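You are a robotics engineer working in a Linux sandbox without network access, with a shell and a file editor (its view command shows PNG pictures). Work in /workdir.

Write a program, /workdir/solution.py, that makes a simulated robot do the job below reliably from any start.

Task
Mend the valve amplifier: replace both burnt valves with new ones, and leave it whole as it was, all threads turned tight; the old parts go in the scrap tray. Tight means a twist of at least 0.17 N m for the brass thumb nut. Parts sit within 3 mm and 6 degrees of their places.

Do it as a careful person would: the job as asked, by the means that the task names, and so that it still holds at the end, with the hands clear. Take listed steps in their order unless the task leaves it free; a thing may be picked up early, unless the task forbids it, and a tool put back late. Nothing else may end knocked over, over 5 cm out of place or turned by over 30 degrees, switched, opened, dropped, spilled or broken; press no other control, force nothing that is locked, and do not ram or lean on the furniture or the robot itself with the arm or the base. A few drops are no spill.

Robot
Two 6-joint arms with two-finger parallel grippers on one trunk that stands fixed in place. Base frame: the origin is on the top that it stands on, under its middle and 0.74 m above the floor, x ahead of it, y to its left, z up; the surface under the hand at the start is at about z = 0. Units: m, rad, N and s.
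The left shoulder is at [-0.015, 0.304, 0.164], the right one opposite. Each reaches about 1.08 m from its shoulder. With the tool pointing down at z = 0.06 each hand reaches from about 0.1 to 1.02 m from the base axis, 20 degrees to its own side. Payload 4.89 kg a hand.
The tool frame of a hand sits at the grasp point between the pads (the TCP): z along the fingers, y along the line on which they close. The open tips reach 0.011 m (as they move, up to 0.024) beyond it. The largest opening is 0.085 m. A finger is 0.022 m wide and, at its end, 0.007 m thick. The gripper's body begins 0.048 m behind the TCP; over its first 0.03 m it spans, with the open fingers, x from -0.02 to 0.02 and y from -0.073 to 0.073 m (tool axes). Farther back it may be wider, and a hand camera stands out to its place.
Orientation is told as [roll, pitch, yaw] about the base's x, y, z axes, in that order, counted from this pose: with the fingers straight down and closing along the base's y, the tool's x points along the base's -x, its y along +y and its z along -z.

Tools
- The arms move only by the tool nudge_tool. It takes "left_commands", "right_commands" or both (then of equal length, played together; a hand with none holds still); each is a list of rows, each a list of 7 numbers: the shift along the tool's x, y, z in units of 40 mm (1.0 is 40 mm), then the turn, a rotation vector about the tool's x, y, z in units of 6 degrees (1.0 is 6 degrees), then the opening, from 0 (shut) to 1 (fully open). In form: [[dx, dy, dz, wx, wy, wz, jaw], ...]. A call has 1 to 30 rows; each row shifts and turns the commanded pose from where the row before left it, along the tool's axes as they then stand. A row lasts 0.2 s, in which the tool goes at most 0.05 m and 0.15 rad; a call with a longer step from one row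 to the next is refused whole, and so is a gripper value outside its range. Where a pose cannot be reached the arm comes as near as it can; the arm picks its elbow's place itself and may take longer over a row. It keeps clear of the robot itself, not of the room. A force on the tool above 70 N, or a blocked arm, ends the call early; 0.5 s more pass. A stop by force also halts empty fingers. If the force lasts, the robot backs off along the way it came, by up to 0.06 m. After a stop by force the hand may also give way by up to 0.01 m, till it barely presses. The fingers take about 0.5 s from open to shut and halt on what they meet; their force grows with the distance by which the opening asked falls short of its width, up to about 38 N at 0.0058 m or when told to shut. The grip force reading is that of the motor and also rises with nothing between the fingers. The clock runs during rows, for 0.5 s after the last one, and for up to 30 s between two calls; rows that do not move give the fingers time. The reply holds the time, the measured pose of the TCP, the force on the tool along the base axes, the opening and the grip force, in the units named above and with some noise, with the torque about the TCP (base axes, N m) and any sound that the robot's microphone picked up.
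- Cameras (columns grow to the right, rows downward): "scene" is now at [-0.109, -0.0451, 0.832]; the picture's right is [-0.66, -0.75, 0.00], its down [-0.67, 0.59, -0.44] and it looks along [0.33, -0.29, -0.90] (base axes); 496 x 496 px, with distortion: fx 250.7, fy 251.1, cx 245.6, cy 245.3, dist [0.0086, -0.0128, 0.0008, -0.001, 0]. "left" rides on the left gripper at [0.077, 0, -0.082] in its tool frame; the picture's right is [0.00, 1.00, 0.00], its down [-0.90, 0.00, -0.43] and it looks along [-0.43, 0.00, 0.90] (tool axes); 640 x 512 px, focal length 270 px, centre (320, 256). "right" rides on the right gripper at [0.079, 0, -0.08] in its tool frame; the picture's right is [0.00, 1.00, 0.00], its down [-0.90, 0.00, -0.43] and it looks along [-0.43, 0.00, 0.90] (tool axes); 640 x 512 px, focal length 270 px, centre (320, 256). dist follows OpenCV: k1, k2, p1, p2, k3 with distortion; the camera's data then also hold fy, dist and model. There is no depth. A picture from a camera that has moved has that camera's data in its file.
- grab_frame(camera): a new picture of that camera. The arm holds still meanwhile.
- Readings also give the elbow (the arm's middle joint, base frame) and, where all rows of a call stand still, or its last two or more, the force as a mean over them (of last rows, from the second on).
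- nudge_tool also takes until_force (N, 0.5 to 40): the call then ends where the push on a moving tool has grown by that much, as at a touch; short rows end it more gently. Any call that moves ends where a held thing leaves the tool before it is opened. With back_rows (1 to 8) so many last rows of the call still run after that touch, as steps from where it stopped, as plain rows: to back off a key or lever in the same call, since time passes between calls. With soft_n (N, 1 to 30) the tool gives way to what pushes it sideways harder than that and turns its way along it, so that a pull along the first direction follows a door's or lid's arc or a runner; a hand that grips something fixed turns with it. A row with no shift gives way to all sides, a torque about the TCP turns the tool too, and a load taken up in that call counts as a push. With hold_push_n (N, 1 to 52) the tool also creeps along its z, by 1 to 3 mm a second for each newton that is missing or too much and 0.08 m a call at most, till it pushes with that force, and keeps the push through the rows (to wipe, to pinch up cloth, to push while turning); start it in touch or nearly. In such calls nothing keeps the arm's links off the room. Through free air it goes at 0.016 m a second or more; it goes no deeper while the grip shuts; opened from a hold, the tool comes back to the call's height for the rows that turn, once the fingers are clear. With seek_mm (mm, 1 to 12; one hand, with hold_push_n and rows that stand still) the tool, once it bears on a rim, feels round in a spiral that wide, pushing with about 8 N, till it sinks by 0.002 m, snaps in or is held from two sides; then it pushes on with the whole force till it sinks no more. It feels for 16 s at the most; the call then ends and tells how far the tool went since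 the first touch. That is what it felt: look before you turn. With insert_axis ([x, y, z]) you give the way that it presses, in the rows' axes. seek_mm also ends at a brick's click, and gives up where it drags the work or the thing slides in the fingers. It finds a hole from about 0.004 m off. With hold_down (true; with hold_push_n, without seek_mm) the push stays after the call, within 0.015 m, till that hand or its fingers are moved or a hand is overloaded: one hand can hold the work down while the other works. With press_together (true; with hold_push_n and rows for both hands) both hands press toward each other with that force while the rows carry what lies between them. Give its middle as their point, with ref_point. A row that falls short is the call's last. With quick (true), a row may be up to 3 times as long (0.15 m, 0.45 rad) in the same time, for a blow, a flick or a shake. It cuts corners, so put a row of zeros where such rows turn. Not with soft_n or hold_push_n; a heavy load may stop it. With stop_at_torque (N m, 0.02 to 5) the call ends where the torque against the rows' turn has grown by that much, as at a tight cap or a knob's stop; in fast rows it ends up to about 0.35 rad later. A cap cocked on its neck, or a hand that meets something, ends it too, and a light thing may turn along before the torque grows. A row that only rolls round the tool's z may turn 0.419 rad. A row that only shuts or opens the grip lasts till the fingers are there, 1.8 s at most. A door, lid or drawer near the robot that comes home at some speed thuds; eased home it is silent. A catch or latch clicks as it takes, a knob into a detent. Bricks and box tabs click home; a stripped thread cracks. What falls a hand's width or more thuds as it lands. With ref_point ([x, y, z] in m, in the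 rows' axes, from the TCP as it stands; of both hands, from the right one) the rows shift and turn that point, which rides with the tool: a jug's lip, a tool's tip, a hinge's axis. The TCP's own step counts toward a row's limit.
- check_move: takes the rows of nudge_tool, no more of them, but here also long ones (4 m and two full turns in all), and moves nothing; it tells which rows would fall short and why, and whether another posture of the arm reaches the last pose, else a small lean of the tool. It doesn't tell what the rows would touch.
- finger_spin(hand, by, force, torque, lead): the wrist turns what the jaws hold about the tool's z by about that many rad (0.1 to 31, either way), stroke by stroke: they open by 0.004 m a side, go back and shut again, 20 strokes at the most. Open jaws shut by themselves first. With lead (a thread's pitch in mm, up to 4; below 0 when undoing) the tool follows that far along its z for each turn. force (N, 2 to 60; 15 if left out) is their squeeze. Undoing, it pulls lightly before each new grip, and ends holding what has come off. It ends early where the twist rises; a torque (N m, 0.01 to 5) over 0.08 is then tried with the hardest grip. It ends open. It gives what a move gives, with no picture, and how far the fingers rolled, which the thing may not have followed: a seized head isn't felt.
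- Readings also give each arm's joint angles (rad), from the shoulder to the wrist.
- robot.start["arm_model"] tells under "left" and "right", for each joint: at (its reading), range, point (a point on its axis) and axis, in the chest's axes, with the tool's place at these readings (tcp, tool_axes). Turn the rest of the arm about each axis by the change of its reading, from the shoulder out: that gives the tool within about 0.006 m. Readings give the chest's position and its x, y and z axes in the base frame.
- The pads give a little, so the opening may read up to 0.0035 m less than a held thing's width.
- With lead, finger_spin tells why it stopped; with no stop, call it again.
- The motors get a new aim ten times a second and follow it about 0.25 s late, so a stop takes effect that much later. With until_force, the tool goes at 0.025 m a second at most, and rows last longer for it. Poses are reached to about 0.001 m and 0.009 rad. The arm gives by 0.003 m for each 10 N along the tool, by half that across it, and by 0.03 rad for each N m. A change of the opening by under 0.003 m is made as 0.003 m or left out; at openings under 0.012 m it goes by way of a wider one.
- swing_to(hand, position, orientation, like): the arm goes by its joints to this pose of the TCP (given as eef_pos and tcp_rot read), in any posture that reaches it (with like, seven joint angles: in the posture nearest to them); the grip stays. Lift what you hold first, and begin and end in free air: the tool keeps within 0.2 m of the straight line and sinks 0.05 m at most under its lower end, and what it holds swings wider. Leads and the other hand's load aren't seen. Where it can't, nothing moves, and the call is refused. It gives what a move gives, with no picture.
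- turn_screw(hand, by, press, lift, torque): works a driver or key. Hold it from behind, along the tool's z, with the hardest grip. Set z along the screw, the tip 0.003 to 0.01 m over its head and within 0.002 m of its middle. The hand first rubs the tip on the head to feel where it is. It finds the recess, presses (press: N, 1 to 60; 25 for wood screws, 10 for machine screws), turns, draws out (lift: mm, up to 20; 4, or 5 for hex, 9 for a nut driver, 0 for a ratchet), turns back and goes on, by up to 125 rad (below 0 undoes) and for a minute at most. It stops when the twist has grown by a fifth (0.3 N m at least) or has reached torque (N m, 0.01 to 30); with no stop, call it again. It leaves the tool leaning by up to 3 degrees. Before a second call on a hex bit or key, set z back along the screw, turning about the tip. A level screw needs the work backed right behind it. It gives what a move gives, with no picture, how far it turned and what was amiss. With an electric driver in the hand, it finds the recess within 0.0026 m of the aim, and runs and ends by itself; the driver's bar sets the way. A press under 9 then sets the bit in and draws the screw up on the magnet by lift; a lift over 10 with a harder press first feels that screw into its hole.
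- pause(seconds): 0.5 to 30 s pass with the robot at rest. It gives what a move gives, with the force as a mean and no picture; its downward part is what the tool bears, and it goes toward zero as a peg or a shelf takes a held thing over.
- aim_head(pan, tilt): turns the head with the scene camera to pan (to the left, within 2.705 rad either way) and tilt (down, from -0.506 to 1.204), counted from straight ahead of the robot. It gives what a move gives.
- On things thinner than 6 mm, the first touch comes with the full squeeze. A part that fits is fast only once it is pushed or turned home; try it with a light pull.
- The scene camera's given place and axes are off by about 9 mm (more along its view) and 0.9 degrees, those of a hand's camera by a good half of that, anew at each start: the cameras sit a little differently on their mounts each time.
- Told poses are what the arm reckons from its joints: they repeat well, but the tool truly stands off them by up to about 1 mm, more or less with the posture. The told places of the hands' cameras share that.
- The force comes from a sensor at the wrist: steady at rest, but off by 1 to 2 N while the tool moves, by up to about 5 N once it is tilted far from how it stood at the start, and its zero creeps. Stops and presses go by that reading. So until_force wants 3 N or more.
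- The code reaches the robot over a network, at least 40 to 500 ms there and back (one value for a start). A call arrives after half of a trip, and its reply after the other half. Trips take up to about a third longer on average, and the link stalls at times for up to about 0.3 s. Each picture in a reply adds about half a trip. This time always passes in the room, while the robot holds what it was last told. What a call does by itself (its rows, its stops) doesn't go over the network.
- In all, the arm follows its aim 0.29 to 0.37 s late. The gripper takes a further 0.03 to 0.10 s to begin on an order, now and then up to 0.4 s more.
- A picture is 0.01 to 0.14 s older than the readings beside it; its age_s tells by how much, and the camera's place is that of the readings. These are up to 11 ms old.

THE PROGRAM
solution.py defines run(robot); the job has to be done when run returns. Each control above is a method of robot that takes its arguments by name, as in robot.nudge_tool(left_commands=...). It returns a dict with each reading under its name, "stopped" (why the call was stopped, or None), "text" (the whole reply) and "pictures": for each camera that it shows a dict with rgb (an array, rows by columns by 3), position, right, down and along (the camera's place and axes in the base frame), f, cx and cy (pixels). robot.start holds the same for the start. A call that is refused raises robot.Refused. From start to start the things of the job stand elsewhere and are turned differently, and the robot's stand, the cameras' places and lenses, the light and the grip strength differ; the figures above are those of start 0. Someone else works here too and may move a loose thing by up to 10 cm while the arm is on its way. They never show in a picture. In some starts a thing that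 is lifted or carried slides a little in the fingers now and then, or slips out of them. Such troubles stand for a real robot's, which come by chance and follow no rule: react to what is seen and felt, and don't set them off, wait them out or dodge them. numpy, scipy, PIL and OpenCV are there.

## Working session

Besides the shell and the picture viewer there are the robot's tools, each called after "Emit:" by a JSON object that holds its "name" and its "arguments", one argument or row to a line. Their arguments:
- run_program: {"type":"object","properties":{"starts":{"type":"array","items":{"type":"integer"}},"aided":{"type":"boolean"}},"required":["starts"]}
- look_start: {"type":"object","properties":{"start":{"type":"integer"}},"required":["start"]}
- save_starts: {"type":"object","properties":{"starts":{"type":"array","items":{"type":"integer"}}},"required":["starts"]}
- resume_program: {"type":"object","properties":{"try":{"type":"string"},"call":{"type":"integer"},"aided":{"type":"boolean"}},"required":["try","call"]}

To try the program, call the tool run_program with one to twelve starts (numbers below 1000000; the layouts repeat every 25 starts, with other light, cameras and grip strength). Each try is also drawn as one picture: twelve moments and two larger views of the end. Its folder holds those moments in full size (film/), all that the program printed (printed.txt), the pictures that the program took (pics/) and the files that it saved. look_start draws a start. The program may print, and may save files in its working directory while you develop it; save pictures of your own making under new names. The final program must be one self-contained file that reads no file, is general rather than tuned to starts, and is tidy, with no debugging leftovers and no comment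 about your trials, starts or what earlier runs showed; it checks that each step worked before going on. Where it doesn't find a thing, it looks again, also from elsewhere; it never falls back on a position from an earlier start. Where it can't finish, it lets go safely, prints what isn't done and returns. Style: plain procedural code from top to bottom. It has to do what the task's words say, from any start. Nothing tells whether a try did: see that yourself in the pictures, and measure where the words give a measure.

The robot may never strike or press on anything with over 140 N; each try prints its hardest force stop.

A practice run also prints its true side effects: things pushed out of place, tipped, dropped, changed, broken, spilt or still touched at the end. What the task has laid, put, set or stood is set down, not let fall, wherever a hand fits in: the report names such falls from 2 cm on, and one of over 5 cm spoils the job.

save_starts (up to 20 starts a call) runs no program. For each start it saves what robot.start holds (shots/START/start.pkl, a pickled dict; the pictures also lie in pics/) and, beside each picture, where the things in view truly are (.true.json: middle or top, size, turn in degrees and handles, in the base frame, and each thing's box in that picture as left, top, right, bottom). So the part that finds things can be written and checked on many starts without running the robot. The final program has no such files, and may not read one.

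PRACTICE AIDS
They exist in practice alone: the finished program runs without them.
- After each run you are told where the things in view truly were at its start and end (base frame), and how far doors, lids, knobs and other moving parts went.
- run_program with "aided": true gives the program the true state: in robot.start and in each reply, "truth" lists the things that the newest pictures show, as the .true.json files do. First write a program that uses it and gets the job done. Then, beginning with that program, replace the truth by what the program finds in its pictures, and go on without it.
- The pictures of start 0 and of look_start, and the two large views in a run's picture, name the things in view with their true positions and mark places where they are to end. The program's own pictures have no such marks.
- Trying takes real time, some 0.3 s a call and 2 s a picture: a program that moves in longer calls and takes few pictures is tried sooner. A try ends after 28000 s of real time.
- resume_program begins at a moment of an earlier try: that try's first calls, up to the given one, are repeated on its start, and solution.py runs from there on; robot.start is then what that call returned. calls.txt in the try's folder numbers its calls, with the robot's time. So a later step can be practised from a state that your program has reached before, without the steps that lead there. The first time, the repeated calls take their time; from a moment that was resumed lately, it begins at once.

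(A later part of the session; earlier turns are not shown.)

```bash
cd /workdir && cat src/c_move.py src/e_things.py
```

```text
# ---------------------------------------------------------------- moving

def measured(hand="right"):
    reply = STATE["reply"]
    turn = Rotation.from_euler("xyz", reply[hand + "_tcp_rot"]).as_matrix()
    return frame(reply[hand + "_eef_pos"], turn) @ DOWN


def reading(name):
    return np.array(STATE["reply"]["right_" + name])


def rows_through(start, poses, gap):
    rows = []
    for pose in poses:
        step = inverse(start) @ pose
        rows.append([*(step[:3, 3] / 0.04), *(turn_of(step) / np.radians(6)), gap / 0.085])
        start = pose
    return np.array(rows).tolist()


def play(poses, gap=None, **options):
    """Take the right hand through these frames; returns why it stopped early, or None."""
    if gap is not None:
        STATE["gap"] = gap
    for first in range(0, len(poses), 30):
        part = poses[first:first + 30]
        reply = STATE["robot"].nudge_tool(right_commands=rows_through(STATE["tool"], part, STATE["gap"]), **options)
        STATE["reply"] = reply
        stopped = reply["stopped"] or ("out of reach" if "out of reach" in reply["text"] else None)
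        if stopped or "hold_push_n" in options:
            STATE["tool"] = measured()
            return stopped
        pressed = np.linalg.norm(reading("contact_force")) > 7
        STATE["tool"] = between(part[-1], measured(), 0 if pressed else 0.5)
    return None


def line_to(goal, step=0.03, start=None):
    start = STATE["tool"] if start is None else start
    distance, angle = apart(start, goal)
    count = int(max(distance / step, angle / 0.12)) + 1
    return [between(start, goal, (i + 1) / count) for i in range(count)]


def slide(goal, step=0.03, gap=None, **options):
    """Move in a straight line."""
    return play(line_to(goal, step), gap, **options)


def rise(height, step=0.03, **options):
    return slide(shifted(STATE["tool"], UP * height), step, **options)


def settle(goal):
    """Bring the tool to a frame close by, as exactly as it goes."""
    for _ in range(5):
        stopped = slide(goal, 0.005, until_force=6)
        STATE["tool"] = measured()
        distance, angle = apart(STATE["tool"], goal)
        if stopped or distance < 0.0007 and angle < 0.007:
            return


def reach_in(goal):
    """Move the open fingers along their length to a frame; False where something is in their way."""
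    slide(backed(goal, apart(STATE["tool"], goal)[0] - 0.005))
    slide(goal, 0.005, until_force=6)
    return apart(measured(), goal)[0] < 0.005


def set_jaws(gap):
    play([STATE["tool"]], gap)
    return float(reading("finger_gap"))


def frames_along(path, side=1):
    """Tool frames along joint waypoints, spaced to fit into rows."""
    fine = skeleton(np.vstack([joint_steps(a, b, 0.005) for a, b in zip(path, path[1:])]), side)[0]
    poses = [fine[0]]
    for pose in fine[1:-1]:
        distance, angle = apart(poses[-1], pose)
        if distance > 0.03 or angle > 0.11:
            poses.append(pose)
    return poses[1:] + [fine[-1]]


def load_balls():
    return None if STATE["held"] is None else STATE["held"]["balls"]


def robot_agrees(poses, gap):
    """Whether the robot itself finds these frames in reach."""
    rows = rows_through(STATE["tool"], poses[::-(len(poses) // 30 + 1)][::-1], gap)
    return "fall short" not in STATE["robot"].check_move(right_commands=rows)["text"]


def travel(goal, gap=None):
    """Go to a tool frame through free air. False, with nothing moved, where there is no way."""
    joints = joints_for(goal)
    gap = STATE["gap"] if gap is None else gap
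    width = max(gap, float(reading("finger_gap")))
    if joints is None or clearance(joints, width, load_balls())[0] < 0.002:
        return False
    start = joints_for(STATE["tool"])
    start = np.delete(reading("joint angles"), 2) if start is None else start
    path = find_path(start, joints, width, load_balls())
    if path is None or not robot_agrees(frames_along(path), gap):
        return False
    stopped = play(frames_along(path), gap)
    if stopped or apart(measured(), goal)[0] > 0.012:
        raise Trouble(f"a move through the air fell short ({stopped})")
    return True


def take_working_posture(hand):
    """An arm that leans backward over its foot stands up, turns round and leans forward."""
    heading = STATE["reply"][hand + "_joint angles"][0]
    if abs(heading) > 2:
        turning = [(angle, 0.9) for angle in np.linspace(heading, np.clip(heading, -1.55, 0.1), 3)]
        for angle, elbow in turning + [(turning[-1][0], 1.7)]:
            joints = [angle, -0.45, elbow, elbow - 0.45, np.pi / 2, angle]
            position = skeleton(joints, 1 if hand == "right" else -1)[0][0, :3, 3]
            STATE["reply"] = STATE["robot"].swing_to(hand=hand, position=position.tolist(), orientation=[0, 0, 0],
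                                                     like=np.insert(joints, 2, 0).tolist())
        STATE["tool"] = measured()


def room_at(tool, gap, skip=(), load=None):
    """The least room that the hand has in coming to a frame along its fingers and leaving it upward."""
    joints = [joints_for(pose) for pose in (tool, backed(tool, HOVER / 2), backed(tool, HOVER), shifted(tool, UP * HOVER))]
    if any(q is None for q in joints) or np.ptp(joints, axis=0).max() > 1.2:
        return -1.0
    return clearance(np.array(joints), gap, load, skip, low=True).min()


def play_left(poses, gap):
    """Take the left hand through these frames, and note the room that its arm then takes."""
    for first in range(0, len(poses), 30):
        rows = rows_through(measured("left"), poses[first:first + 30], gap)
        STATE["reply"] = STATE["robot"].nudge_tool(left_commands=rows)
        if STATE["reply"]["stopped"]:
            break
    _, centres, radii, link = arm_balls(np.delete(STATE["reply"]["left_joint angles"], 2))
    low, high = [centres[0] * [1, -1, 1] + side * radii[:, None] for side in (-1, 1)]
    THINGS["left arm"] = (np.eye(4), [np.array([low[link == i].min(0), high[link == i].max(0)]) for i in range(1, 8)])
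    THINGS["left hand"] = (measured("left"), HAND_BOXES)
    if STATE["reply"]["stopped"] or apart(measured("left"), poses[-1])[0] > 0.01:
        raise Trouble(f"the left arm fell short ({STATE['reply']['stopped']})")


def slide_left(goal, gap):
    play_left(line_to(goal, 0.02, measured("left")), gap)


def swing_left(joints, gap):
    play_left(frames_along([np.delete(STATE["reply"]["left_joint angles"], 2), np.array(joints)], -1), gap)
# ---------------------------------------------------------------- the things of the job
#
# A kind of thing has boxes that contain it, a colour pattern to find it by (with the step and the
# least likeness of that search), its edges for an eye, and the width and height at which the jaws
# take it. "freedom" is how far it may be from where it is expected, along and about its own axes;
# "play" is the same for it in the fingers, in the tool's axes. Its frame lies under its middle, with
# x along its length; a valve's frame lies at the tips of its pins, with z along the valve.

WOOD, RED, BLACK, GREY = (182, 135, 70), (105, 65, 55), (62, 57, 50), (140, 130, 115)
BRASS, YELLOW, BLUE, GREEN = (215, 160, 45), (150, 120, 50), (85, 100, 135), (75, 125, 65)
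BROWN, WHITE, SOOT, ORANGE = (85, 48, 20), (170, 155, 135), (42, 36, 32), (182, 108, 58)
DARKER, LIGHTER, GOLDEN, GREYER, EITHER = (-0.8, -1, -0.4), (1, 1, 1), (1, 0.7, 0), (-1, -0.2, 0.6), (0, 0, 0)
STUDS, SOCKETS = (-0.078, 0.078), (-0.044, 0.0, 0.044)
DECK = 0.055
LEVELS = (0, 0.004, 0.022, DECK, 0.095, 0.105, 0.142, 0.159)       # the tops that a part can lie on
FLATS = np.radians(15)      # a valve's glass has twelve flats, turned by this against the square of its pins
UPRIGHT = {"rest": np.eye(4), "freedom": (0.005, 0.005, 0, 0, 0, 0.05), "play": (0.003, 0.0005, 0.003, 0, 0.015, 0),
           "period": np.pi, "least": 0.45, "share": 0.5}

AMPLIFIER_EDGES = np.vstack(
    [rectangle(x - 0.0145, x + 0.0145, 0.065, 0.1124, 0.1065, LIGHTER, 0.004) for x in (-0.065, 0.065)]
    + [rectangle(-0.0855, 0.0855, -0.046, -0.0302, 0.055, (0.5, 1, -0.2), 0.007),
       rectangle(-0.1196, 0.1196, -0.0496, 0.1196, 0.054, DARKER, 0.012),
       circle(0, 0.091, 0.0945, 0.0117, (-0.6, 0.2, 1), 12)])
CLOSED_EDGES = np.vstack([AMPLIFIER_EDGES, rectangle(-0.095, 0.095, -0.027, 0.027, 0.159, DARKER, 0.01)]
                         + [circle(x, 0, 0.172, 0.0121, GOLDEN, 20) for x in STUDS])
AMPLIFIER = {
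    **UPRIGHT,
    "boxes": [box(-0.119, 0.119, -0.049, 0.119, 0, 0.053), box(0.07, 0.1, -0.065, -0.049, 0.01, 0.042),
              box(-0.1, -0.03, 0.066, 0.112, 0.05, 0.105), box(0.03, 0.1, 0.066, 0.112, 0.05, 0.105),
              box(-0.011, 0.011, 0.08, 0.102, 0.05, 0.094)]
    + [box(x - 0.005, x + 0.005, -0.005, 0.005, 0.05, 0.171) for x in STUDS],
    "patterns": [patch((-0.111, 0.111), (-0.035, 0.0, 0.04, 0.08, 0.11), 0.055, RED)
    + patch((-0.08, -0.04, 0.0, 0.04, 0.08), 0.052, 0.055, RED)
    + patch((-0.07, -0.035, 0.0, 0.035, 0.07), -0.038, 0.055, YELLOW)
    + patch((-0.065, 0.065), (0.074, 0.089, 0.104), 0.106, GREY)
    + patch((-0.09, -0.04, 0.04, 0.09), (0.078, 0.1), 0.104, BLACK)
    + patch((-0.004, 0.004), (0.087, 0.095), 0.095, BLUE)
    + patch((-0.132, 0.132), (-0.03, 0.03, 0.09), 0.054, WOOD)
    + patch((-0.09, -0.02, 0.05), (-0.062, 0.14), 0.054, WOOD)],
    "edges": lambda eye: AMPLIFIER_EDGES, "step": 0.012, "period": 2 * np.pi, "least": 0.3, "width": 0.07}
CLOSED_PATTERN = (AMPLIFIER["patterns"][0] + patch((-0.055, -0.02, 0.02, 0.055), (-0.016, 0.016), 0.159, BLACK)
                  + patch((-0.084, -0.072, 0.072, 0.084), (-0.005, 0.005), 0.172, BRASS))

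CAGE = {
    **UPRIGHT,
    "boxes": [box(-0.095, 0.095, -0.027, 0.027, 0, 0.104), box(-0.025, 0.025, -0.006, 0.006, 0.104, 0.124)],
    "patterns": [patch((-0.088, -0.06, -0.03, 0.03, 0.06, 0.088), (-0.02, 0.02), 0.104, BLACK)
    + patch((-0.085, -0.03, 0.03, 0.085), (-0.036, 0.036), 0.104, WOOD)
    + patch((-0.104, 0.104), (-0.015, 0.015), 0.104, WOOD)],
    "edges": lambda eye: rectangle(-0.095, 0.095, -0.027, 0.027, 0.104, (-1, -0.4, -0.2), 0.004),
    "step": 0.008, "width": 0.012, "grip": 0.131}

BAR = {
    **UPRIGHT,
    "boxes": [box(-0.088, 0.088, -0.01, 0.01, 0, 0.012)],
    "patterns": [patch((-0.085, -0.068, -0.035, 0.0, 0.035, 0.068, 0.085), (-0.006, 0.006), 0.012, ORANGE)
    + patch((-0.08, -0.04, 0.0, 0.04, 0.08), (-0.018, 0.018), 0.006, WOOD)
    + patch((-0.096, 0.096), (-0.005, 0.005), 0.006, WOOD)],
    "edges": lambda eye: np.vstack([rectangle(-0.088, 0.088, -0.01, 0.01, 0.012, EITHER, 0.004)]
                                   + [circle(x, 0, 0.012, 0.004, (-1, -0.4, 0), 16) for x in STUDS]),
    "step": 0.006, "width": 0.02, "grip": 0.026}


def nut_pattern(top, hole, around):
    return ring(0, 0, 0.013, 0.009, top, 12) + ring(0, 0, 0.013, 0.001, hole, 4) + ring(0, 0, 0.008, 0.019, around, 12)


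NUT = {
    **UPRIGHT,
    "boxes": [box(-0.012, 0.012, -0.012, 0.012, 0, 0.013)],
    "patterns": [nut_pattern(BRASS, BROWN, WOOD), nut_pattern((55, 35, 5), (20, 6, 0), (110, 75, 35))],
    "edges": lambda eye: np.vstack([circle(0, 0, 0.013, 0.0121, EITHER, 28), circle(0, 0, 0.013, 0.003, DARKER, 16)]),
    "freedom": (0.005, 0.005, 0, 0, 0, 0), "play": (0.003, 0.0003, 0.002, 0, 0, 0),
    "step": 0.003, "period": 0, "share": 0.65, "width": 0.025, "grip": 0.027}

TRAY = {
    **UPRIGHT,
    "boxes": [box(-0.055, 0.055, -0.075, 0.075, 0, 0.004)]
    + [box(x - 0.002, x + 0.002, -0.075, 0.075, 0, 0.032) for x in (-0.053, 0.053)]
    + [box(-0.055, 0.055, y - 0.002, y + 0.002, 0, 0.032) for y in (-0.073, 0.073)],
    "patterns": [patch((-0.048, 0.048), np.linspace(-0.068, 0.068, 5), 0.03, GREEN)
    + patch((-0.025, 0.025), (-0.068, -0.03, 0.03, 0.068), 0.03, GREEN)
    + patch((-0.064, 0.064), (-0.06, -0.02, 0.02, 0.06), 0.026, WOOD)
    + patch((-0.035, 0.0, 0.035), (-0.084, 0.084), 0.026, WOOD)],
    "edges": lambda eye: rectangle(-0.0548, 0.0548, -0.0748, 0.0748, 0.032, (-1, 0.3, 0), 0.007),
    "step": 0.01, "least": 0.55, "share": 0.55}

HOLDER = {
    **UPRIGHT,
    "boxes": [box(-0.03, 0.03, -0.07, 0.07, 0, 0.022)],
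    "patterns": [[row for y in (-0.035, 0.035) for row in patch((-0.005, 0.005), (y - 0.005, y + 0.005), 0.022, BROWN)
                + patch((-0.017, 0.017), (y - 0.012, y, y + 0.012), 0.022, WOOD) + patch(0, (y - 0.017, y + 0.017), 0.022, WOOD)]],
    "edges": lambda eye: np.vstack([rectangle(-0.03, 0.03, -0.07, 0.07, 0.022, EITHER, 0.01)]
                                   + [circle(0, y, 0.022, 0.011, DARKER, 24) for y in (-0.035, 0.035)]),
    "step": 0.006, "least": 0.6, "share": 0.8}

LEAFLET_PATTERN = (patch(0, np.linspace(-0.195, 0.195, 9), 0.008, BROWN) + patch(0, np.linspace(-0.195, 0.195, 5), 0.085, BROWN)
                   + patch(-0.008, np.linspace(-0.195, 0.195, 9), 0, WOOD) + patch(0.012, np.linspace(-0.195, 0.195, 5), 0.115, WHITE))


def valve_edges(eye):
    """The outline of a valve's base, anode and dome. Seen from the top, the glass mirrors and hides what is in it."""
    out = np.hypot(*eye[:2])
    slant = np.arctan2(out, eye[2] - 0.0685)
    rim = circle(0, 0, 0.0145, 0.0161, GREYER, 48)
    near = rim[:, 0] > 0.016 ** 2 / out
    edges = [rim[near] if eye[2] > 0.014 else rim[~near] * [1, 1, 1, -1, -1, -1, 1, 1, 1]]
    dome = circle(0, 0, 0.0015, 0.0141, EITHER, 40) if slant < 0.85 else circle(0, 0, 0.001, 0.0125, GREYER, 32)
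    dome = edges_at(frame((0, 0, 0.0685), (0, slant, 0)), dome)
    edges.append(dome[dome[:, 2] > 0.068])
    if out > 0.04 and slant < 0.85:
        bands = np.vstack([circle(0, 0, 0.031, 0.016, EITHER, 40), circle(0, 0, 0.062, 0.0142, EITHER, 48)])
        edges.append(bands[bands[:, 0] > 0.008])
    for radius, low, high, count in [(0.0159, 0.014, 0.031, 9), (0.0102, 0.039, 0.06, 9), (0.0125, 0.062, 0.069, 4)]:
        if out > 0.04 and (slant > 0.85 or radius > 0.015):
            x, y = radius ** 2 / out, radius * np.sqrt(1 - (radius / out) ** 2)
            edges += [edge((x, y, low), (x, y, high), count, GREYER), edge((x, -y, high), (x, -y, low), count, GREYER)]
    return edges_at(flat(0, 0, 0, np.arctan2(eye[1], eye[0])), np.vstack(edges))


VALVE = {
    "boxes": [box(-0.007, 0.007, -0.007, 0.007, 0, 0.014), box(-0.0145, 0.0145, -0.0145, 0.0145, 0.014, 0.081)],
    "patterns": [patch((-0.024, -0.019, -0.014), (-0.012, -0.004, 0.004, 0.012), 0.017, SOOT)
    + patch((-0.002, 0.006, 0.014), (-0.005, 0.005), 0.016, BLACK) + patch((0.026, 0.032), (-0.007, 0.007), 0.016, SOOT)
    + patch((-0.024, -0.015), (-0.021, 0.021), 0.016, WOOD) + patch((-0.004, 0.005, 0.014, 0.032), (-0.016, 0.016), 0.016, WOOD)
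    + patch((-0.038, 0.046), (-0.01, 0.01), 0.016, WOOD)],
    "rest": frame((-0.041, 0, 0.0174), (0, np.radians(92.6), 0)),
    "freedom": (0, 0.005, 0.005, 0.1, 0, 0), "play": (0.002, 0.0005, 0.003, 0.02, 0.03, 0.02),
    "edges": valve_edges, "step": 0.007, "period": 2 * np.pi, "least": 0.5, "share": 0.5, "width": 0.0285, "grip": 0.07}

END_FOR_END = inverse(VALVE["rest"]) @ flat(0.01, 0, 0, np.pi) @ VALVE["rest"]

PINS = np.array(list(product((-0.006, 0.006), (-0.006, 0.006), [0.0016])))
PIN_EDGES = np.vstack([circle(0, 0, 0.014, 0.0153, DARKER, 48)] + [circle(*pin, 0.0017, LIGHTER, 12) for pin in PINS])

SEATS = {"cage": flat(0, 0, DECK), "bar": flat(0, 0, 0.142),
         **{f"nut {i}": flat(x, 0, 0.159) for i, x in enumerate(STUDS)},
         **{f"valve {i}": flat(x, 0, 0.058) for i, x in enumerate(SOCKETS)}}
NUTS, SPARES = ("nut 0", "nut 1"), ("spare 0", "spare 1")
THREAD_TURNS = 6.3          # turns of a nut, 1 mm each, from where its thread takes to its seat
MEETING = flat(0.33, -0.03, 0.36, -1.0) @ frame(turn=(0, np.pi / 2, 0))     # the left hand, holding a valve upright
STANDS = ((0.3, -0.3), (0.38, -0.32), (0.25, -0.24), (0.38, -0.24))         # the right hand, while the left arm swings
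IN_LEFT_HAND = frame((0.019, 0, 0.011), (0, -np.pi / 2, 0))
KINDS = {"amplifier": AMPLIFIER, "cage": CAGE, "bar": BAR, "nut": NUT, "tray": TRAY, "holder": HOLDER,
         "valve": VALVE, "spare": VALVE}


def kind_of(name):
    return KINDS[name.split()[0]]


def put(name, place):
    """Note where a thing is; what is mounted on the amplifier goes with it."""
    THINGS[name] = (place, kind_of(name)["boxes"])
    if name == "amplifier":
        for part, seat in MOUNTED.items():
            put(part, place @ seat)


def put_leaflet(front):
    """The leaflets stand in a row behind the work, each a board leaning back on a block."""
    THINGS["leaflet block"] = (flat(front, 0), [box(0, 0.5, -2, 2, 0, 0.105), box(-0.006, 0.5, -2, 2, 0.08, 0.118)])
    THINGS["leaflet"] = (frame((front, 0, 0.1), (0, 0.6, 0)), [box(0, 0.3, -2, 2, 0, 0.33)])


def place_of(name):
    return THINGS[name][0]


def model_of(name):
    """What a thing's fit needs: its edges, the boxes that hide them, its own and other things', and a pivot."""
    kind, parts = kind_of(name), MOUNTED if name == "amplifier" else {}
    boxes = kind["boxes"] + [bounds + seat[:3, 3] for part, seat in parts.items() for bounds in kind_of(part)["boxes"]]
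    others = [thing for other, thing in THINGS.items() if other != name and other not in parts]
    if STATE["held"] and STATE["held"]["name"] != name:
        others.append((measured() @ STATE["held"]["grip"], kind_of(STATE["held"]["name"])["boxes"]))
    return {"edges": kind["edges"], "boxes": [] if kind is VALVE else boxes, "others": others,
            "pivot": frame((0, 0, 0.045 if kind is VALVE else 0))}


def hold(name, grip):
    """Note that a thing is in the right hand, at this frame in the tool's frame."""
    THINGS.pop(name, None)
    MOUNTED.pop(name, None)
    balls = balls_of(kind_of(name)["boxes"])
    STATE["held"] = {"name": name, "grip": grip, "balls": np.c_[apply(grip, balls[:, :3]), balls[:, 3]]}


def holding():
    """The name of what the right hand holds, or None."""
    return STATE["held"] and STATE["held"]["name"]


def is_seated(name):
    return name in MOUNTED and np.array_equal(MOUNTED[name], SEATS.get(name))


def is_crosswise():
    """Whether the held valve lies across the fingers, rather than along them."""
    return abs(STATE["held"]["grip"][2, 2]) < 0.95


def middle_of(name):
    return apply(place_of(name), (0, 0, 0.04 if kind_of(name) is VALVE else 0.01))


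def is_in_tray(name):
    return bool(np.all(np.abs(apply(inverse(place_of("tray")), middle_of(name))[:2]) < (0.05, 0.07)))
```

```bash
cd /workdir && cat src/f_find.py
```

```text
# ---------------------------------------------------------------- finding the things

def look():
    play([STATE["tool"]] * 2)
    return view_of(STATE["robot"].grab_frame(camera="right")["pictures"]["right"], True)


def shows(tool, point, others):
    """Whether the camera would see a point from this tool frame."""
    joints, camera = joints_for(tool), tool @ CAMERA_MOUNT
    x, y, depth = apply(inverse(camera), point)
    if joints is None or abs(x) > 0.8 * depth or not -0.7 * depth < y < 0.15 * depth:
        return False
    _, centres, radii, link = arm_balls(joints)
    sight = np.linspace(camera[:3, 3], point, 20)
    blocked = np.linalg.norm(sight[:, None] - centres[0, link < 5], axis=2) < radii[link < 5] + 0.01
    return not blocked.any() and not any(behind(sight[0], sight[-1:], *thing)[0] for thing in others)


def views_of(point, height, others=()):
    """Look at a point from one side after another, from about this height above it."""
    bearing = np.arctan2(*(point[:2] - FOOT)[::-1])
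    for yaw in bearing + np.array([0, -1.4, 1.4, -2.6, 2.6]):
        for out, up, lean in ((0, 0, 0), (0.06, 0, 0), (0, 0.06, 0), (0.11, 0.06, 0), (-0.06, 0.06, 0), (0, 0, -0.4), (0, 0, 0.4)):
            x, y, z = point + [out * np.cos(bearing), out * np.sin(bearing), 0]
            tool = backed(from_above(x, y, z, yaw, lean), height + up) @ frame((-0.02, 0, 0))
            if shows(tool, point, others) and travel(tool):
                yield look()
                break


def matches(name, view, around, spread, wanted=3, leeway=0.0):
    """Where a picture shows something like this thing near a frame and at its height, as (likeness, frame)."""
    kind = kind_of(name)
    ground = around @ inverse(kind["rest"])
    x, y, z = ground[:3, 3]
    yaws = yaw_of(ground) + np.arange(-kind["period"] / 2, kind["period"] / 2 + 1e-3, 0.17)
    view, area = without(view, model_of(name)["others"], z), (x - spread, x + spread, y - spread, y + spread)
    patterns = [np.add(pattern, (0, 0, z, 0, 0, 0)) for pattern in kind["patterns"]]
    found = [match for pattern in patterns for match in search(view, pattern, area, kind["step"], yaws, wanted)]
    return [(score, shifted(place, UP * z) @ kind["rest"])
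            for score, place in sorted(found, key=lambda match: -match[0]) if score > kind["least"] - leeway]


def measure(name, view, *places, freedom=None):
    """Fit a thing's edges near the best of these frames, favouring the first. Where they are found, its place is noted."""
    kind, model = kind_of(name), model_of(name)
    freedom = np.array(freedom or kind["freedom"])
    scans = [(*scan([view], model, place, 1.8 * freedom), place) for place in places]
    fits = [(score, *fit([view], model, place, freedom, change))
            for score, change, place in sorted(scans, key=lambda item: -item[0])[:3]]
    _, place, share = max(fits, key=lambda item: item[0] + item[2] + 0.12 * (apart(item[1], places[0])[1] < 1))
    if share > kind["share"]:
        put(name, place)
    return share > kind["share"]


def locate(name, view, spread=0.02):
    """Find a thing in a picture, at or near its last place."""
    places = [place for _, place in matches(name, view, place_of(name), spread)]
    if kind_of(name) is VALVE:
        places += [place @ END_FOR_END for place in places]
    return measure(name, view, place_of(name), *places)


def views_around_thing(name):
    """Pictures of the place of a thing and of more and more around it, each with how far around."""
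    point = middle_of(name)
    for height, spread in ((0.2, 0.13), (0.3, 0.16), (0.4, 0.3)):
        yield from ((view, spread) for view in views_of(point, height))


def find(name):
    """Look for a thing that may have been moved."""
    if not any(locate(name, view, spread) for view, spread in views_around_thing(name)):
        raise Trouble(f"the {name} is not to be found")


def gap_between(name, place, things):
    """How far a thing at this frame would be from the bench or the nearest of these things; below 0 where it is in one."""
    balls = balls_of(kind_of(name)["boxes"])
    centres = apply(place, balls[:, :3])
    return np.min(np.array([centres[:, 2], *(box_distance(centres, *thing) for thing in things)]) - balls[:, 3])


def places_over_seat(name):
    """How a thing may rest that has fallen over its seat: caught on the studs, or on its pins, upright or leaning."""
    seats = [place_of("amplifier") @ seat for part, seat in SEATS.items() if kind_of(part) is kind_of(name)]
    seats = [seat for seat in seats if np.linalg.norm(seat[:2, 3] - middle_of(name)[:2]) < 0.04]
    if kind_of(name) is not VALVE:
        return [shifted(seat, UP * z) for seat in seats for z in (0, 0.006, 0.012, 0.02, 0.029)]
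    return [seat @ flat(0, 0, z + 0.006 * np.sin(tilt), yaw) @ frame(turn=(0, tilt, 0))
            for seat, z, tilt in product(seats, (0, 0.0125), np.arange(0, 1.6, 0.2))
            for yaw in np.linspace(0, 2 * np.pi, int(24 * np.sin(tilt)) + 2)[1:]]


def places_lying_about(name, views, spread):
    """Where these pictures show something like a thing, lying on the bench or on another thing."""
    kind = kind_of(name)
    places = [place for level, view in product(LEVELS, views)
              for _, place in matches(name, view, flat(*middle_of(name)[:2], level) @ kind["rest"], spread, 2, 0.15)
              if -0.012 < gap_between(name, place, model_of(name)["others"]) < 0.008]
    return places + [place @ END_FOR_END for place in places if kind is VALVE]


def best_place(name, views, places):
    """The frame near one of these in which a thing fits all the pictures best, level if that will do, and the share."""
    kind, model, guesses = kind_of(name), model_of(name), []
    for place in places:
        sliding = {**model, "pivot": inverse(place) @ flat(*place[:3, 3])}
        score, change = scan(views, sliding, place, (0.014, 0.014, 0, 0, 0, 0))
        guesses.append((score, moved(place, sliding, change)))
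    alike = [thing for other, thing in THINGS.items() if other != name and KINDS.get(other.split()[0]) is kind]
    guesses = (place for _, place in sorted(guesses, key=lambda guess: -guess[0]) if gap_between(name, place, alike) > -0.008)
    freedom = (0.003, 0.003, 0.003, 0.1, 0.1, kind["freedom"][5])
    fits = [fit(views, model, place, freedom, reaches=(6, 4, 4, 3, 3, 2, 2)) for place in islice(guesses, 30)]
    fits = [(place, share) for place, share in fits if gap_between(name, place, alike) > -0.008]
    place, share = max(fits, key=lambda item: item[1], default=(np.eye(4), 0))
    ground = place @ inverse(kind["rest"])
    level = min(LEVELS, key=lambda level: abs(level - ground[2, 3]))
    even = fit(views, model, flat(*ground[:2, 3], level, yaw_of(ground)) @ kind["rest"], kind["freedom"])
    return even if even[1] > share - 0.1 else (place, share)


def find_fallen(name):
    """Look for a thing that has slipped out, from three sides at a time. On the amplifier, it counts as mounted."""
    views = []
    for view, spread in views_around_thing(name):
        locate("amplifier", view)
        views.append(view)
        if len(views) % 3 == 0:
            place, share = best_place(name, views[-3:], places_over_seat(name) + places_lying_about(name, views[-3:], spread))
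            if share > kind_of(name)["share"] + 0.1:
                put(name, place)
                if middle_of(name)[2] > 0.05:
                    MOUNTED[name] = inverse(place_of("amplifier")) @ place
                return
    raise Trouble(f"the {name} has fallen and is not to be found")


def approach(name, go):
    """Go toward a thing by calling go, and look at it; where it is not there any more, find it and go again.

    Returns what go returned, and the picture.
    """
    seen_elsewhere = False
    for _ in range(6):
        before = place_of(name)
        result = go()
        view = look()
        in_place = locate(name, view) or seen_elsewhere
        if not in_place:
            find(name)
        distance, angle = apart(before, place_of(name))
        same = distance < 0.007 and (angle < 0.1 or kind_of(name) is NUT)
        if in_place and same:
            return result, view
        seen_elsewhere = same
    raise Trouble(f"the {name} does not stay where it is seen")


def measure_held(view):
    """See how the thing in the hand really sits."""
    name, grip = holding(), STATE["held"]["grip"]
    play = kind_of(name)["play"]
    model, place = {**model_of(name), "pivot": inverse(grip) @ frame((0, 0, 0.012))}, view["tool"] @ grip
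    _, change = scan([view], model, place, (0.007, 0, 0.009, 0, 3.3 * play[4], 0))
    place, share = fit([view], model, place, play, change)
    if share > 0.5:
        hold(name, inverse(view["tool"]) @ place)


def measure_pins(place, view):
    """The frame of a valve whose pins face the camera, with x and y along their square; None if they are not seen."""
    busy = cv2.GaussianBlur(cv2.morphologyEx(view["rgb"][..., 1], cv2.MORPH_GRADIENT, np.ones((5, 5))), (0, 0), 2)
    shifts = np.linspace(-0.005, 0.005, 15)
    places = [place @ flat(x, y, 0, roll) for x, y, roll in product(shifts, shifts, np.radians(np.arange(-45, 45, 4)))]
    scores = sample(busy, project(view, np.array([apply(place, PINS) for place in places]))).prod(1)
    model = {"edges": lambda eye: PIN_EDGES, "boxes": [], "others": [], "pivot": np.eye(4)}
    place, share = fit([view], model, places[scores.argmax()], (0.001, 0.001, 0.003, 0.05, 0.05, 0.05), reaches=(5, 4, 3, 3, 2, 2))
    return place if share > 0.6 else None


def views_around():
    """Pictures from the start, then from higher up and from the head, without swinging the shoulder."""
    robot = STATE["robot"]
    yield STATE["first view"]
    heading = reading("joint angles")[0]
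    for out, yaw in ((0.3, 0), (0.3, -1.3), (0.3, 1.3), (0.42, 0), (0.2, 0)):
        x, y, _ = apply(flat(*FOOT, 0, heading), (out, 0.134, 0))
        if travel(from_above(x, y, 0.46, yaw)):
            yield look()
    for pan in (-0.4, -1.0):
        STATE["reply"] = robot.aim_head(pan=pan, tilt=1.05)
        yield view_of(robot.grab_frame(camera="scene")["pictures"]["scene"], False)


def without_amplifier(view):
    return without(view, [THINGS[name] for name in ("amplifier", *MOUNTED)])


def calibrate(place):
    """Measure the closed amplifier from all sides, and with it how the camera sits on the hand."""
    MOUNTED.update(SEATS)
    put("amplifier", place)
    model = {**model_of("amplifier"), "edges": lambda eye: CLOSED_EDGES, "others": []}
    facing = yaw_of(place) + np.pi / 2
    high = [(0.05, 0.44, yaw, 0) for yaw in (0, 1.4, -1.4)]
    low = [(0.025, z, facing + turn, ahead) for turn, z, ahead in
           ((0, 0.25, 0.05), (1.57, 0.28, 0.05), (-1.57, 0.28, 0.05), (2.6, 0.25, 0), (-2.6, 0.25, 0))]
    views, STATE["fix"] = [], np.eye(4)
    for stations, least in ((high, 0.45), (low, 0.65)):
        for back, z, yaw, ahead in stations:
            x, y, _ = apply(place, (0, back, 0))
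            tool = from_above(x + ahead * np.cos(yaw), y + ahead * np.sin(yaw), z, yaw)
            if any(travel(swung(tool, by)) for by in (0, 0.15, 0.3)):
                views.append(look())
        place, share = fit(views, model, place, (0.02, 0.02, 0, 0, 0, 0.1),
                           reaches=(14, 12, 10, 8, 6, 4, 3, 2, 2), calibrate=True)
        put("amplifier", place)
        if share < least:
            return False
    STATE["bench views"] = [without_amplifier(view) for view in views[:3]]
    return True


def find_amplifier():
    for _ in range(3):
        best = (0, None)
        for view in views_around():
            found = search(view, CLOSED_PATTERN, (0.1, 0.44, -0.9, 0.1), 0.012, np.radians(np.arange(-180, 180, 10)))
            best = max([best, *found], key=lambda match: match[0])
            if best[0] > 0.72:
                break
        if best[1] is not None and calibrate(best[1]):
            return
        STATE["first view"] = look()
    raise Trouble("the amplifier is not to be found")


def survey(side):
    """Look over the bench beside the amplifier (left 1, right -1), and note what lies and stands there."""
    y = place_of("amplifier")[1, 3]
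    views = list(islice(views_of(np.array([0.28, y + side * 0.24, 0]), 0.42), 2))
    STATE["bench views"] += [without_amplifier(view) for view in views]
    views = STATE["bench views"][:3] + views
    fronts = [match for view in views for match in search(view, LEAFLET_PATTERN, (0.4, 0.6, y - 0.2, y + 0.2), 0.006, [0.0])]
    score, front = max(fronts, key=lambda match: match[0], default=(0, None))
    if score > 0.7:
        put_leaflet(front[0, 3] - 0.002)
    for name in ("tray", "holder"):
        around = flat(0.28, y + side * 0.24)
        found = [(*match, view) for view in views if name not in THINGS for match in matches(name, view, around, 0.22, 1)]
        any(measure(name, view, place) for _, place, view in sorted(found, key=lambda match: -match[0]))
    map_bench(STATE["bench views"])
    return views


def find_spares(views):
    """Look closely at whatever may be a new valve in these pictures, till both are known."""
    around = flat(0.28, place_of("amplifier")[1, 3] - 0.17) @ VALVE["rest"]
    found = [match for view in views for match in matches("spare", view, around, 0.24, 4)]
    tried = [place_of(name) for name in SPARES if name in THINGS]
    for _, place in sorted(found, key=lambda match: -match[0]):
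        missing = [name for name in SPARES if name not in THINGS]
        middle = apply(place, (0, 0, 0.045))
        if not missing or any(np.linalg.norm(apply(other, (0, 0, 0.045)) - middle) < 0.025 for other in tried):
            continue
        tried.append(place)
        put(missing[0], place)
        if not any(locate(missing[0], view, 0.03) for view in islice(views_of(middle, 0.13, model_of(missing[0])["others"]), 2)):
            del THINGS[missing[0]]
    map_bench(STATE["bench views"])
```

```bash
cd /workdir && cat src/g_hand.py
```

```text
# ---------------------------------------------------------------- handling

def has_slipped():
    return reading("finger_gap") < kind_of(holding())["width"] - 0.006


def check_hold():
    if has_slipped():
        raise Trouble(f"the {holding()} has slipped out of the fingers")


def wrist_turn(tool):
    joints = joints_for(tool)
    return np.pi if joints is None else abs(joints[5])


def lying_grip(along, lean, side, turn, offset=0.0, skew=0.0):
    """A grip across a lying valve. A skew one turns the valve as the jaws close."""
    depth = (0.0123 - 0.011 * abs(np.sin(lean)) - 0.027 * abs(side)) / np.cos(lean)
    point = inverse(VALVE["rest"]) @ frame((along - 0.041, 0, 0.0148))
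    hand = backed(frame(turn=(0, lean, 0)) @ from_above(0, 0, 0, turn), 0.0236 - depth)
    width = 0.032 if along < 0.045 else 0.0285
    return {"tool": point @ flat(0, offset, 0, skew) @ frame(turn=(side, 0, 0)) @ hand, "held": inverse(point @ hand),
            "gap": (width + 0.022 * abs(np.sin(skew))) / np.cos(skew) + 0.011,
            "handy": along > 0.05 and lean > -0.1 and not skew}


def standing_grip(name, turn, lean=0.0, along=0.0):
    """A grip from above. It is a handy one if it is upright and in the middle, and has room at the thing's seat."""
    kind = kind_of(name)
    tool = backed(from_above(along, 0, kind["grip"] - 0.0235 + 0.009 * abs(lean), turn, lean), 0.0235)
    handy = not lean and not along
    if handy and name in ("bar", "cage"):
        handy = room_at(place_of("amplifier") @ SEATS[name] @ tool, 0.045, [name, *MOUNTED]) > -0.001
    return {"tool": tool, "held": inverse(tool), "gap": kind["width"] + 0.016, "handy": handy}


def handy_valve_grips(offsets=(0,), places=(0.058,)):
    return [lying_grip(along, lean, side, turn, offset) for offset, side, along, lean, turn in
            product(offsets, (0, 0.22, -0.22), places, (0.15, 0, 0.35, 0.55), (0, np.pi))]


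def lying_grips():
    handy = handy_valve_grips((0, 0.0035, -0.0035), (0.058, 0.052, 0.064))
    return handy + [lying_grip(along, lean, side, turn, 0, skew) for skew, side, along, lean, turn in
                    product((0, 0.4, -0.4, 0.7, -0.7), (0, 0.22, -0.22), (0.042, 0.058, 0.022),
                            (0, -0.3, 0.3, -0.55, 0.55, -0.8, 0.8), (0, np.pi))]


def standing_grips(name):
    kind, seated = kind_of(name), is_seated(name)
    turns = np.arange(6) * np.pi / 6 if kind is NUT or kind is VALVE else [0]
    turns = (-FLATS, FLATS) if kind is VALVE and seated else turns
    tools = {turn + half: place_of(name) @ standing_grip(name, turn + half)["tool"] for turn in turns for half in (0, np.pi)}
    turns = sorted(tools, key=lambda turn: wrist_turn(tools[turn]) - 500 * min(room_at(tools[turn], 0.045, (name,)), 0.008))
    leans = (0,) if seated or kind is VALVE else (0, 0.3, -0.3, 0.55, -0.55, 0.75, -0.75)
    places = (0, 0.03, -0.03, 0.06, -0.06) if kind is BAR and not seated else (0,)
    grips = [standing_grip(name, turn, lean, along) for lean, along, turn in product(leans, places, turns)]
    return sorted(grips, key=lambda grip: not grip["handy"])


def grips_for(name):
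    """The ways to take a thing, in the order of liking, each with the tool's frame in the thing's."""
    upright = place_of(name)[2, 2]
    return (lying_grips() if kind_of(name) is VALVE and upright < 0.9 else []) + (standing_grips(name) if upright > 0.5 else [])


def was_blocked(tool):
    """Whether something has twice been in the way of the fingers at about this frame."""
    return sum(apart(tool, other)[0] < 0.018 and abs(tool[:3, 1] @ other[:3, 1]) > 0.95 for other in STATE["blocked"]) > 1


def usable_grips(name):
    """The grips that leave the hand room, then those that are tight."""
    tight = []
    for grip in grips_for(name):
        tool = place_of(name) @ grip["tool"]
        room = -1 if was_blocked(tool) else room_at(tool, grip["gap"], (name,))
        if room > (0.003 if place_of(name)[2, 2] < 0.5 else 0.001):
            yield grip
        elif room > -0.002:
            tight.append((room, grip))
    yield from (grip for _, grip in sorted(tight, key=lambda item: -item[0]))


def some_of(options):
    """The first few options, then ever fewer of the later ones."""
    return (option for i, option in enumerate(islice(options, 130)) if i < 4 or i & (i - 1) == 0 or i % 24 == 12)


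def hover_at(name):
    """Bring the open hand near a thing; returns the grip that it is set for."""
    for grip in some_of(usable_grips(name)):
        if travel(backed(place_of(name) @ grip["tool"], HOVER), grip["gap"]):
            return grip
    raise Trouble(f"the hand cannot get at the {name}")


def close_in(name):
    """Put the open fingers round a thing, after a last look at where it is now. Returns the grip."""
    for _ in range(5):
        grip, view = approach("amplifier" if name in MOUNTED else name, lambda: hover_at(name))
        if "holder" in THINGS and box_distance(middle_of(name), *THINGS["holder"]) < 0.1:
            locate("holder", view)
        goal = place_of(name) @ grip["tool"]
        if room_at(goal, grip["gap"], (name,)) > -0.002:
            if reach_in(goal):
                short = apply(inverse(measured()), goal[:3, 3])[2]
                return {**grip, "held": shifted(grip["held"], (0, 0, short))}
            slide(backed(goal, HOVER))
            STATE["blocked"].append(goal)
    STATE["blocked"] = STATE["blocked"][-1:]
    raise Trouble(f"the fingers did not get round the {name}")


def take(name, height):
    """Grip a thing and lift it by this height, unless the hand has it already."""
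    if holding() == name:
        return
    grip = close_in(name)
    width = set_jaws(0)
    if abs(width - kind_of(name)["width"] - 0.001) > 0.0055:
        set_jaws(grip["gap"])
        slide(backed(STATE["tool"], HOVER))
        raise Trouble(f"the jaws did not close on the {name}")
    if kind_of(name) is VALVE and grip["handy"] and abs(grip["held"][2, 2]) < 0.95 and width > VALVE["width"] + 0.0012:
        grip = {"held": grip["held"] @ END_FOR_END, "handy": False}      # too wide for the glass: this is the base
    if name not in MOUNTED:
        note_vacated(*THINGS[name])
    hold(name, grip["held"])
    STATE["handy"], STATE["pins known"], STATE["blocked"] = grip["handy"], False, []
    rise(0.02, 0.003)
    check_hold()
    rise(height - 0.02, 0.012)
    check_hold()


def tool_for(place):
    """The tool frame that brings the held thing to this frame."""
    return place @ inverse(STATE["held"]["grip"])


def carry(place):
    """Take the held thing to a frame through free air; False where there is no way."""
    done = travel(tool_for(place))
    check_hold()
    return done


def height_over(place):
    return measured()[2, 3] - tool_for(place)[2, 3]


def lower(place, first=0.0):
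    """Bring the held thing straight down on a frame, slowly from the height of its first touch on.

    Returns how far above that frame it has come to rest.
    """
    if height_over(place) < first + 0.008 or not rise(first + 0.006 - height_over(place), 0.005, until_force=6):
        rise(-0.012 - height_over(place), 0.001, until_force=4)
    check_hold()
    return height_over(place)


def release(place):
    """Let go of the held thing, which stays at this frame, and draw the hand back."""
    name, STATE["held"] = holding(), None
    put(name, place)
    set_jaws(kind_of(name)["width"] + 0.016)
    slide(backed(STATE["tool"], HOVER), 0.012)


def free_spots(name):
    """Frames on the bare bench where a part is out of the way of the work, best first."""
    kind = kind_of(name)
    extent = apply(kind["rest"], np.vstack([corners(bounds) for bounds in kind["boxes"]]))
    low, high = extent.min(0), extent.max(0)
    tall = high[2] > 0.05
    room, slack = STATE["unsure"].copy(), np.full(GRID.shape[:2], 0.1)
    for other, (place, boxes) in THINGS.items():
        away = box_distance(GRID + 0.01 * UP, place, boxes)
        room = np.minimum(room, away)
        if other in SPARES or other == "tray" and tall:
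            slack = np.minimum(slack, away)
    if tall:
        room = np.minimum(room, np.linalg.norm(GRID[..., :2] - FOOT, axis=2) - SHOULDER_SWEEP + 0.01)
    x, y = place_of("amplifier")[:2, 3]
    spots = np.array(list(product(np.arange(0.06, 0.46, 0.01), y + np.arange(-0.4, 0.45, 0.01), np.arange(24) * np.pi / 12)))
    outline = np.array([a + 1j * b for a in np.linspace(low[0], high[0], 12) for b in (low[1], 0, high[1])] + [0.02j, -0.02j])
    points = spots[:, :1] + 1j * spots[:, 1:2] + np.exp(1j * spots[:, 2:]) * outline
    cells = (np.dstack([points.real, points.imag]) - GRID[0, 0, :2]) / 0.004
    room, slack = [sample(np.float32(field), cells).min(1) for field in (room, slack)]
    worth = 2 * np.minimum(room, 0.03) + slack - 0.08 * np.hypot(spots[:, 0] - x, spots[:, 1] - y)
    order = [i for i in np.argsort(-worth) if room[i] > 0.006]
    return [flat(*spots[i, :2], 0, spots[i, 2]) @ kind["rest"] for i in order[::len(order) // 3000 + 1]]


def set_down(name, needs, pose=np.eye(4)):
    """Set the held part on a free spot of the bench, in this pose; returns the spot.

    needs are lists of frames for the tool there; the hand has to have room at one frame out of each.
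    """
    spots = (spot for spot in free_spots(name) if room_at(tool_for(spot @ pose), 0.045, load=load_balls()) > 0.005
             and all(any(room_at(spot @ tool, 0.045) > 0.007 for tool in tools) for tools in needs))
    spot = next((spot for spot in some_of(spots) if carry(shifted(spot @ pose, 0.04 * UP))), None)
    if spot is None:
        raise Trouble(f"there is no room to set the {name} down")
    measure_held(look())
    if not -0.01 < lower(spot @ pose) < 0.008:
        THINGS[f"something {len(THINGS)}"] = (spot, kind_of(name)["boxes"])
        rise(HOVER)
        raise Trouble(f"the bench is not bare where the {name} was to go")
    release(spot @ pose)
    return spot


def set_aside(name, height):
    """Take a part and set it down on the bench, where the hand can take it up again in a handy way."""
    take(name, height)
    THINGS.pop("room for the " + name, None)
    again = handy_valve_grips() if kind_of(name) is VALVE else [standing_grip(name, turn) for turn in (0, np.pi)]
    set_down(name, [[grip["tool"] for grip in again if grip["handy"]] or [inverse(STATE["held"]["grip"])]])


def bring_over(seat, height):
    if not carry(shifted(place_of("amplifier") @ seat, UP * height)):
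        raise Trouble(f"the {holding()} cannot be brought to the amplifier")


def line_up(seat, height):
    """Bring the held thing to this height over a frame on the amplifier, and look at both."""
    measure_held(approach("amplifier", lambda: bring_over(seat, height))[1])
    check_hold()


def seat_on(seat, clear, first, deep):
    """Lower the held thing over its studs, from the height clear on, till it is less than deep above its seat.

    first is the height at which it meets the studs. Where it catches there, the hand feels for the way.
    """
    line_up(seat, clear)
    settle(tool_for(shifted(place_of("amplifier") @ seat, UP * clear)))
    for turn in (0, 0, 0.012, -0.012, 0.024, -0.024, 0):
        rise(first + 0.007 - height_over(place_of("amplifier") @ seat), 0.005, until_force=8)
        view = look()
        check_hold()
        measure("amplifier", view, place_of("amplifier"))
        measure_held(view)
        place = place_of("amplifier") @ rolled(seat, turn)
        settle(tool_for(shifted(place, UP * (first + 0.006))))
        if lower(place, first) < deep:
            return
        felt = play([STATE["tool"]] * 2, hold_push_n=8, seek_mm=4)
        check_hold()
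        if "sank" in (felt or "") and height_over(place) < deep + 0.002:
            return
        rise(0.003)
    rise(clear - first, 0.008)
    raise Trouble(f"the {holding()} does not go into its place")


def mount(name, seat):
    release(place_of("amplifier") @ seat)
    MOUNTED[name] = seat
```

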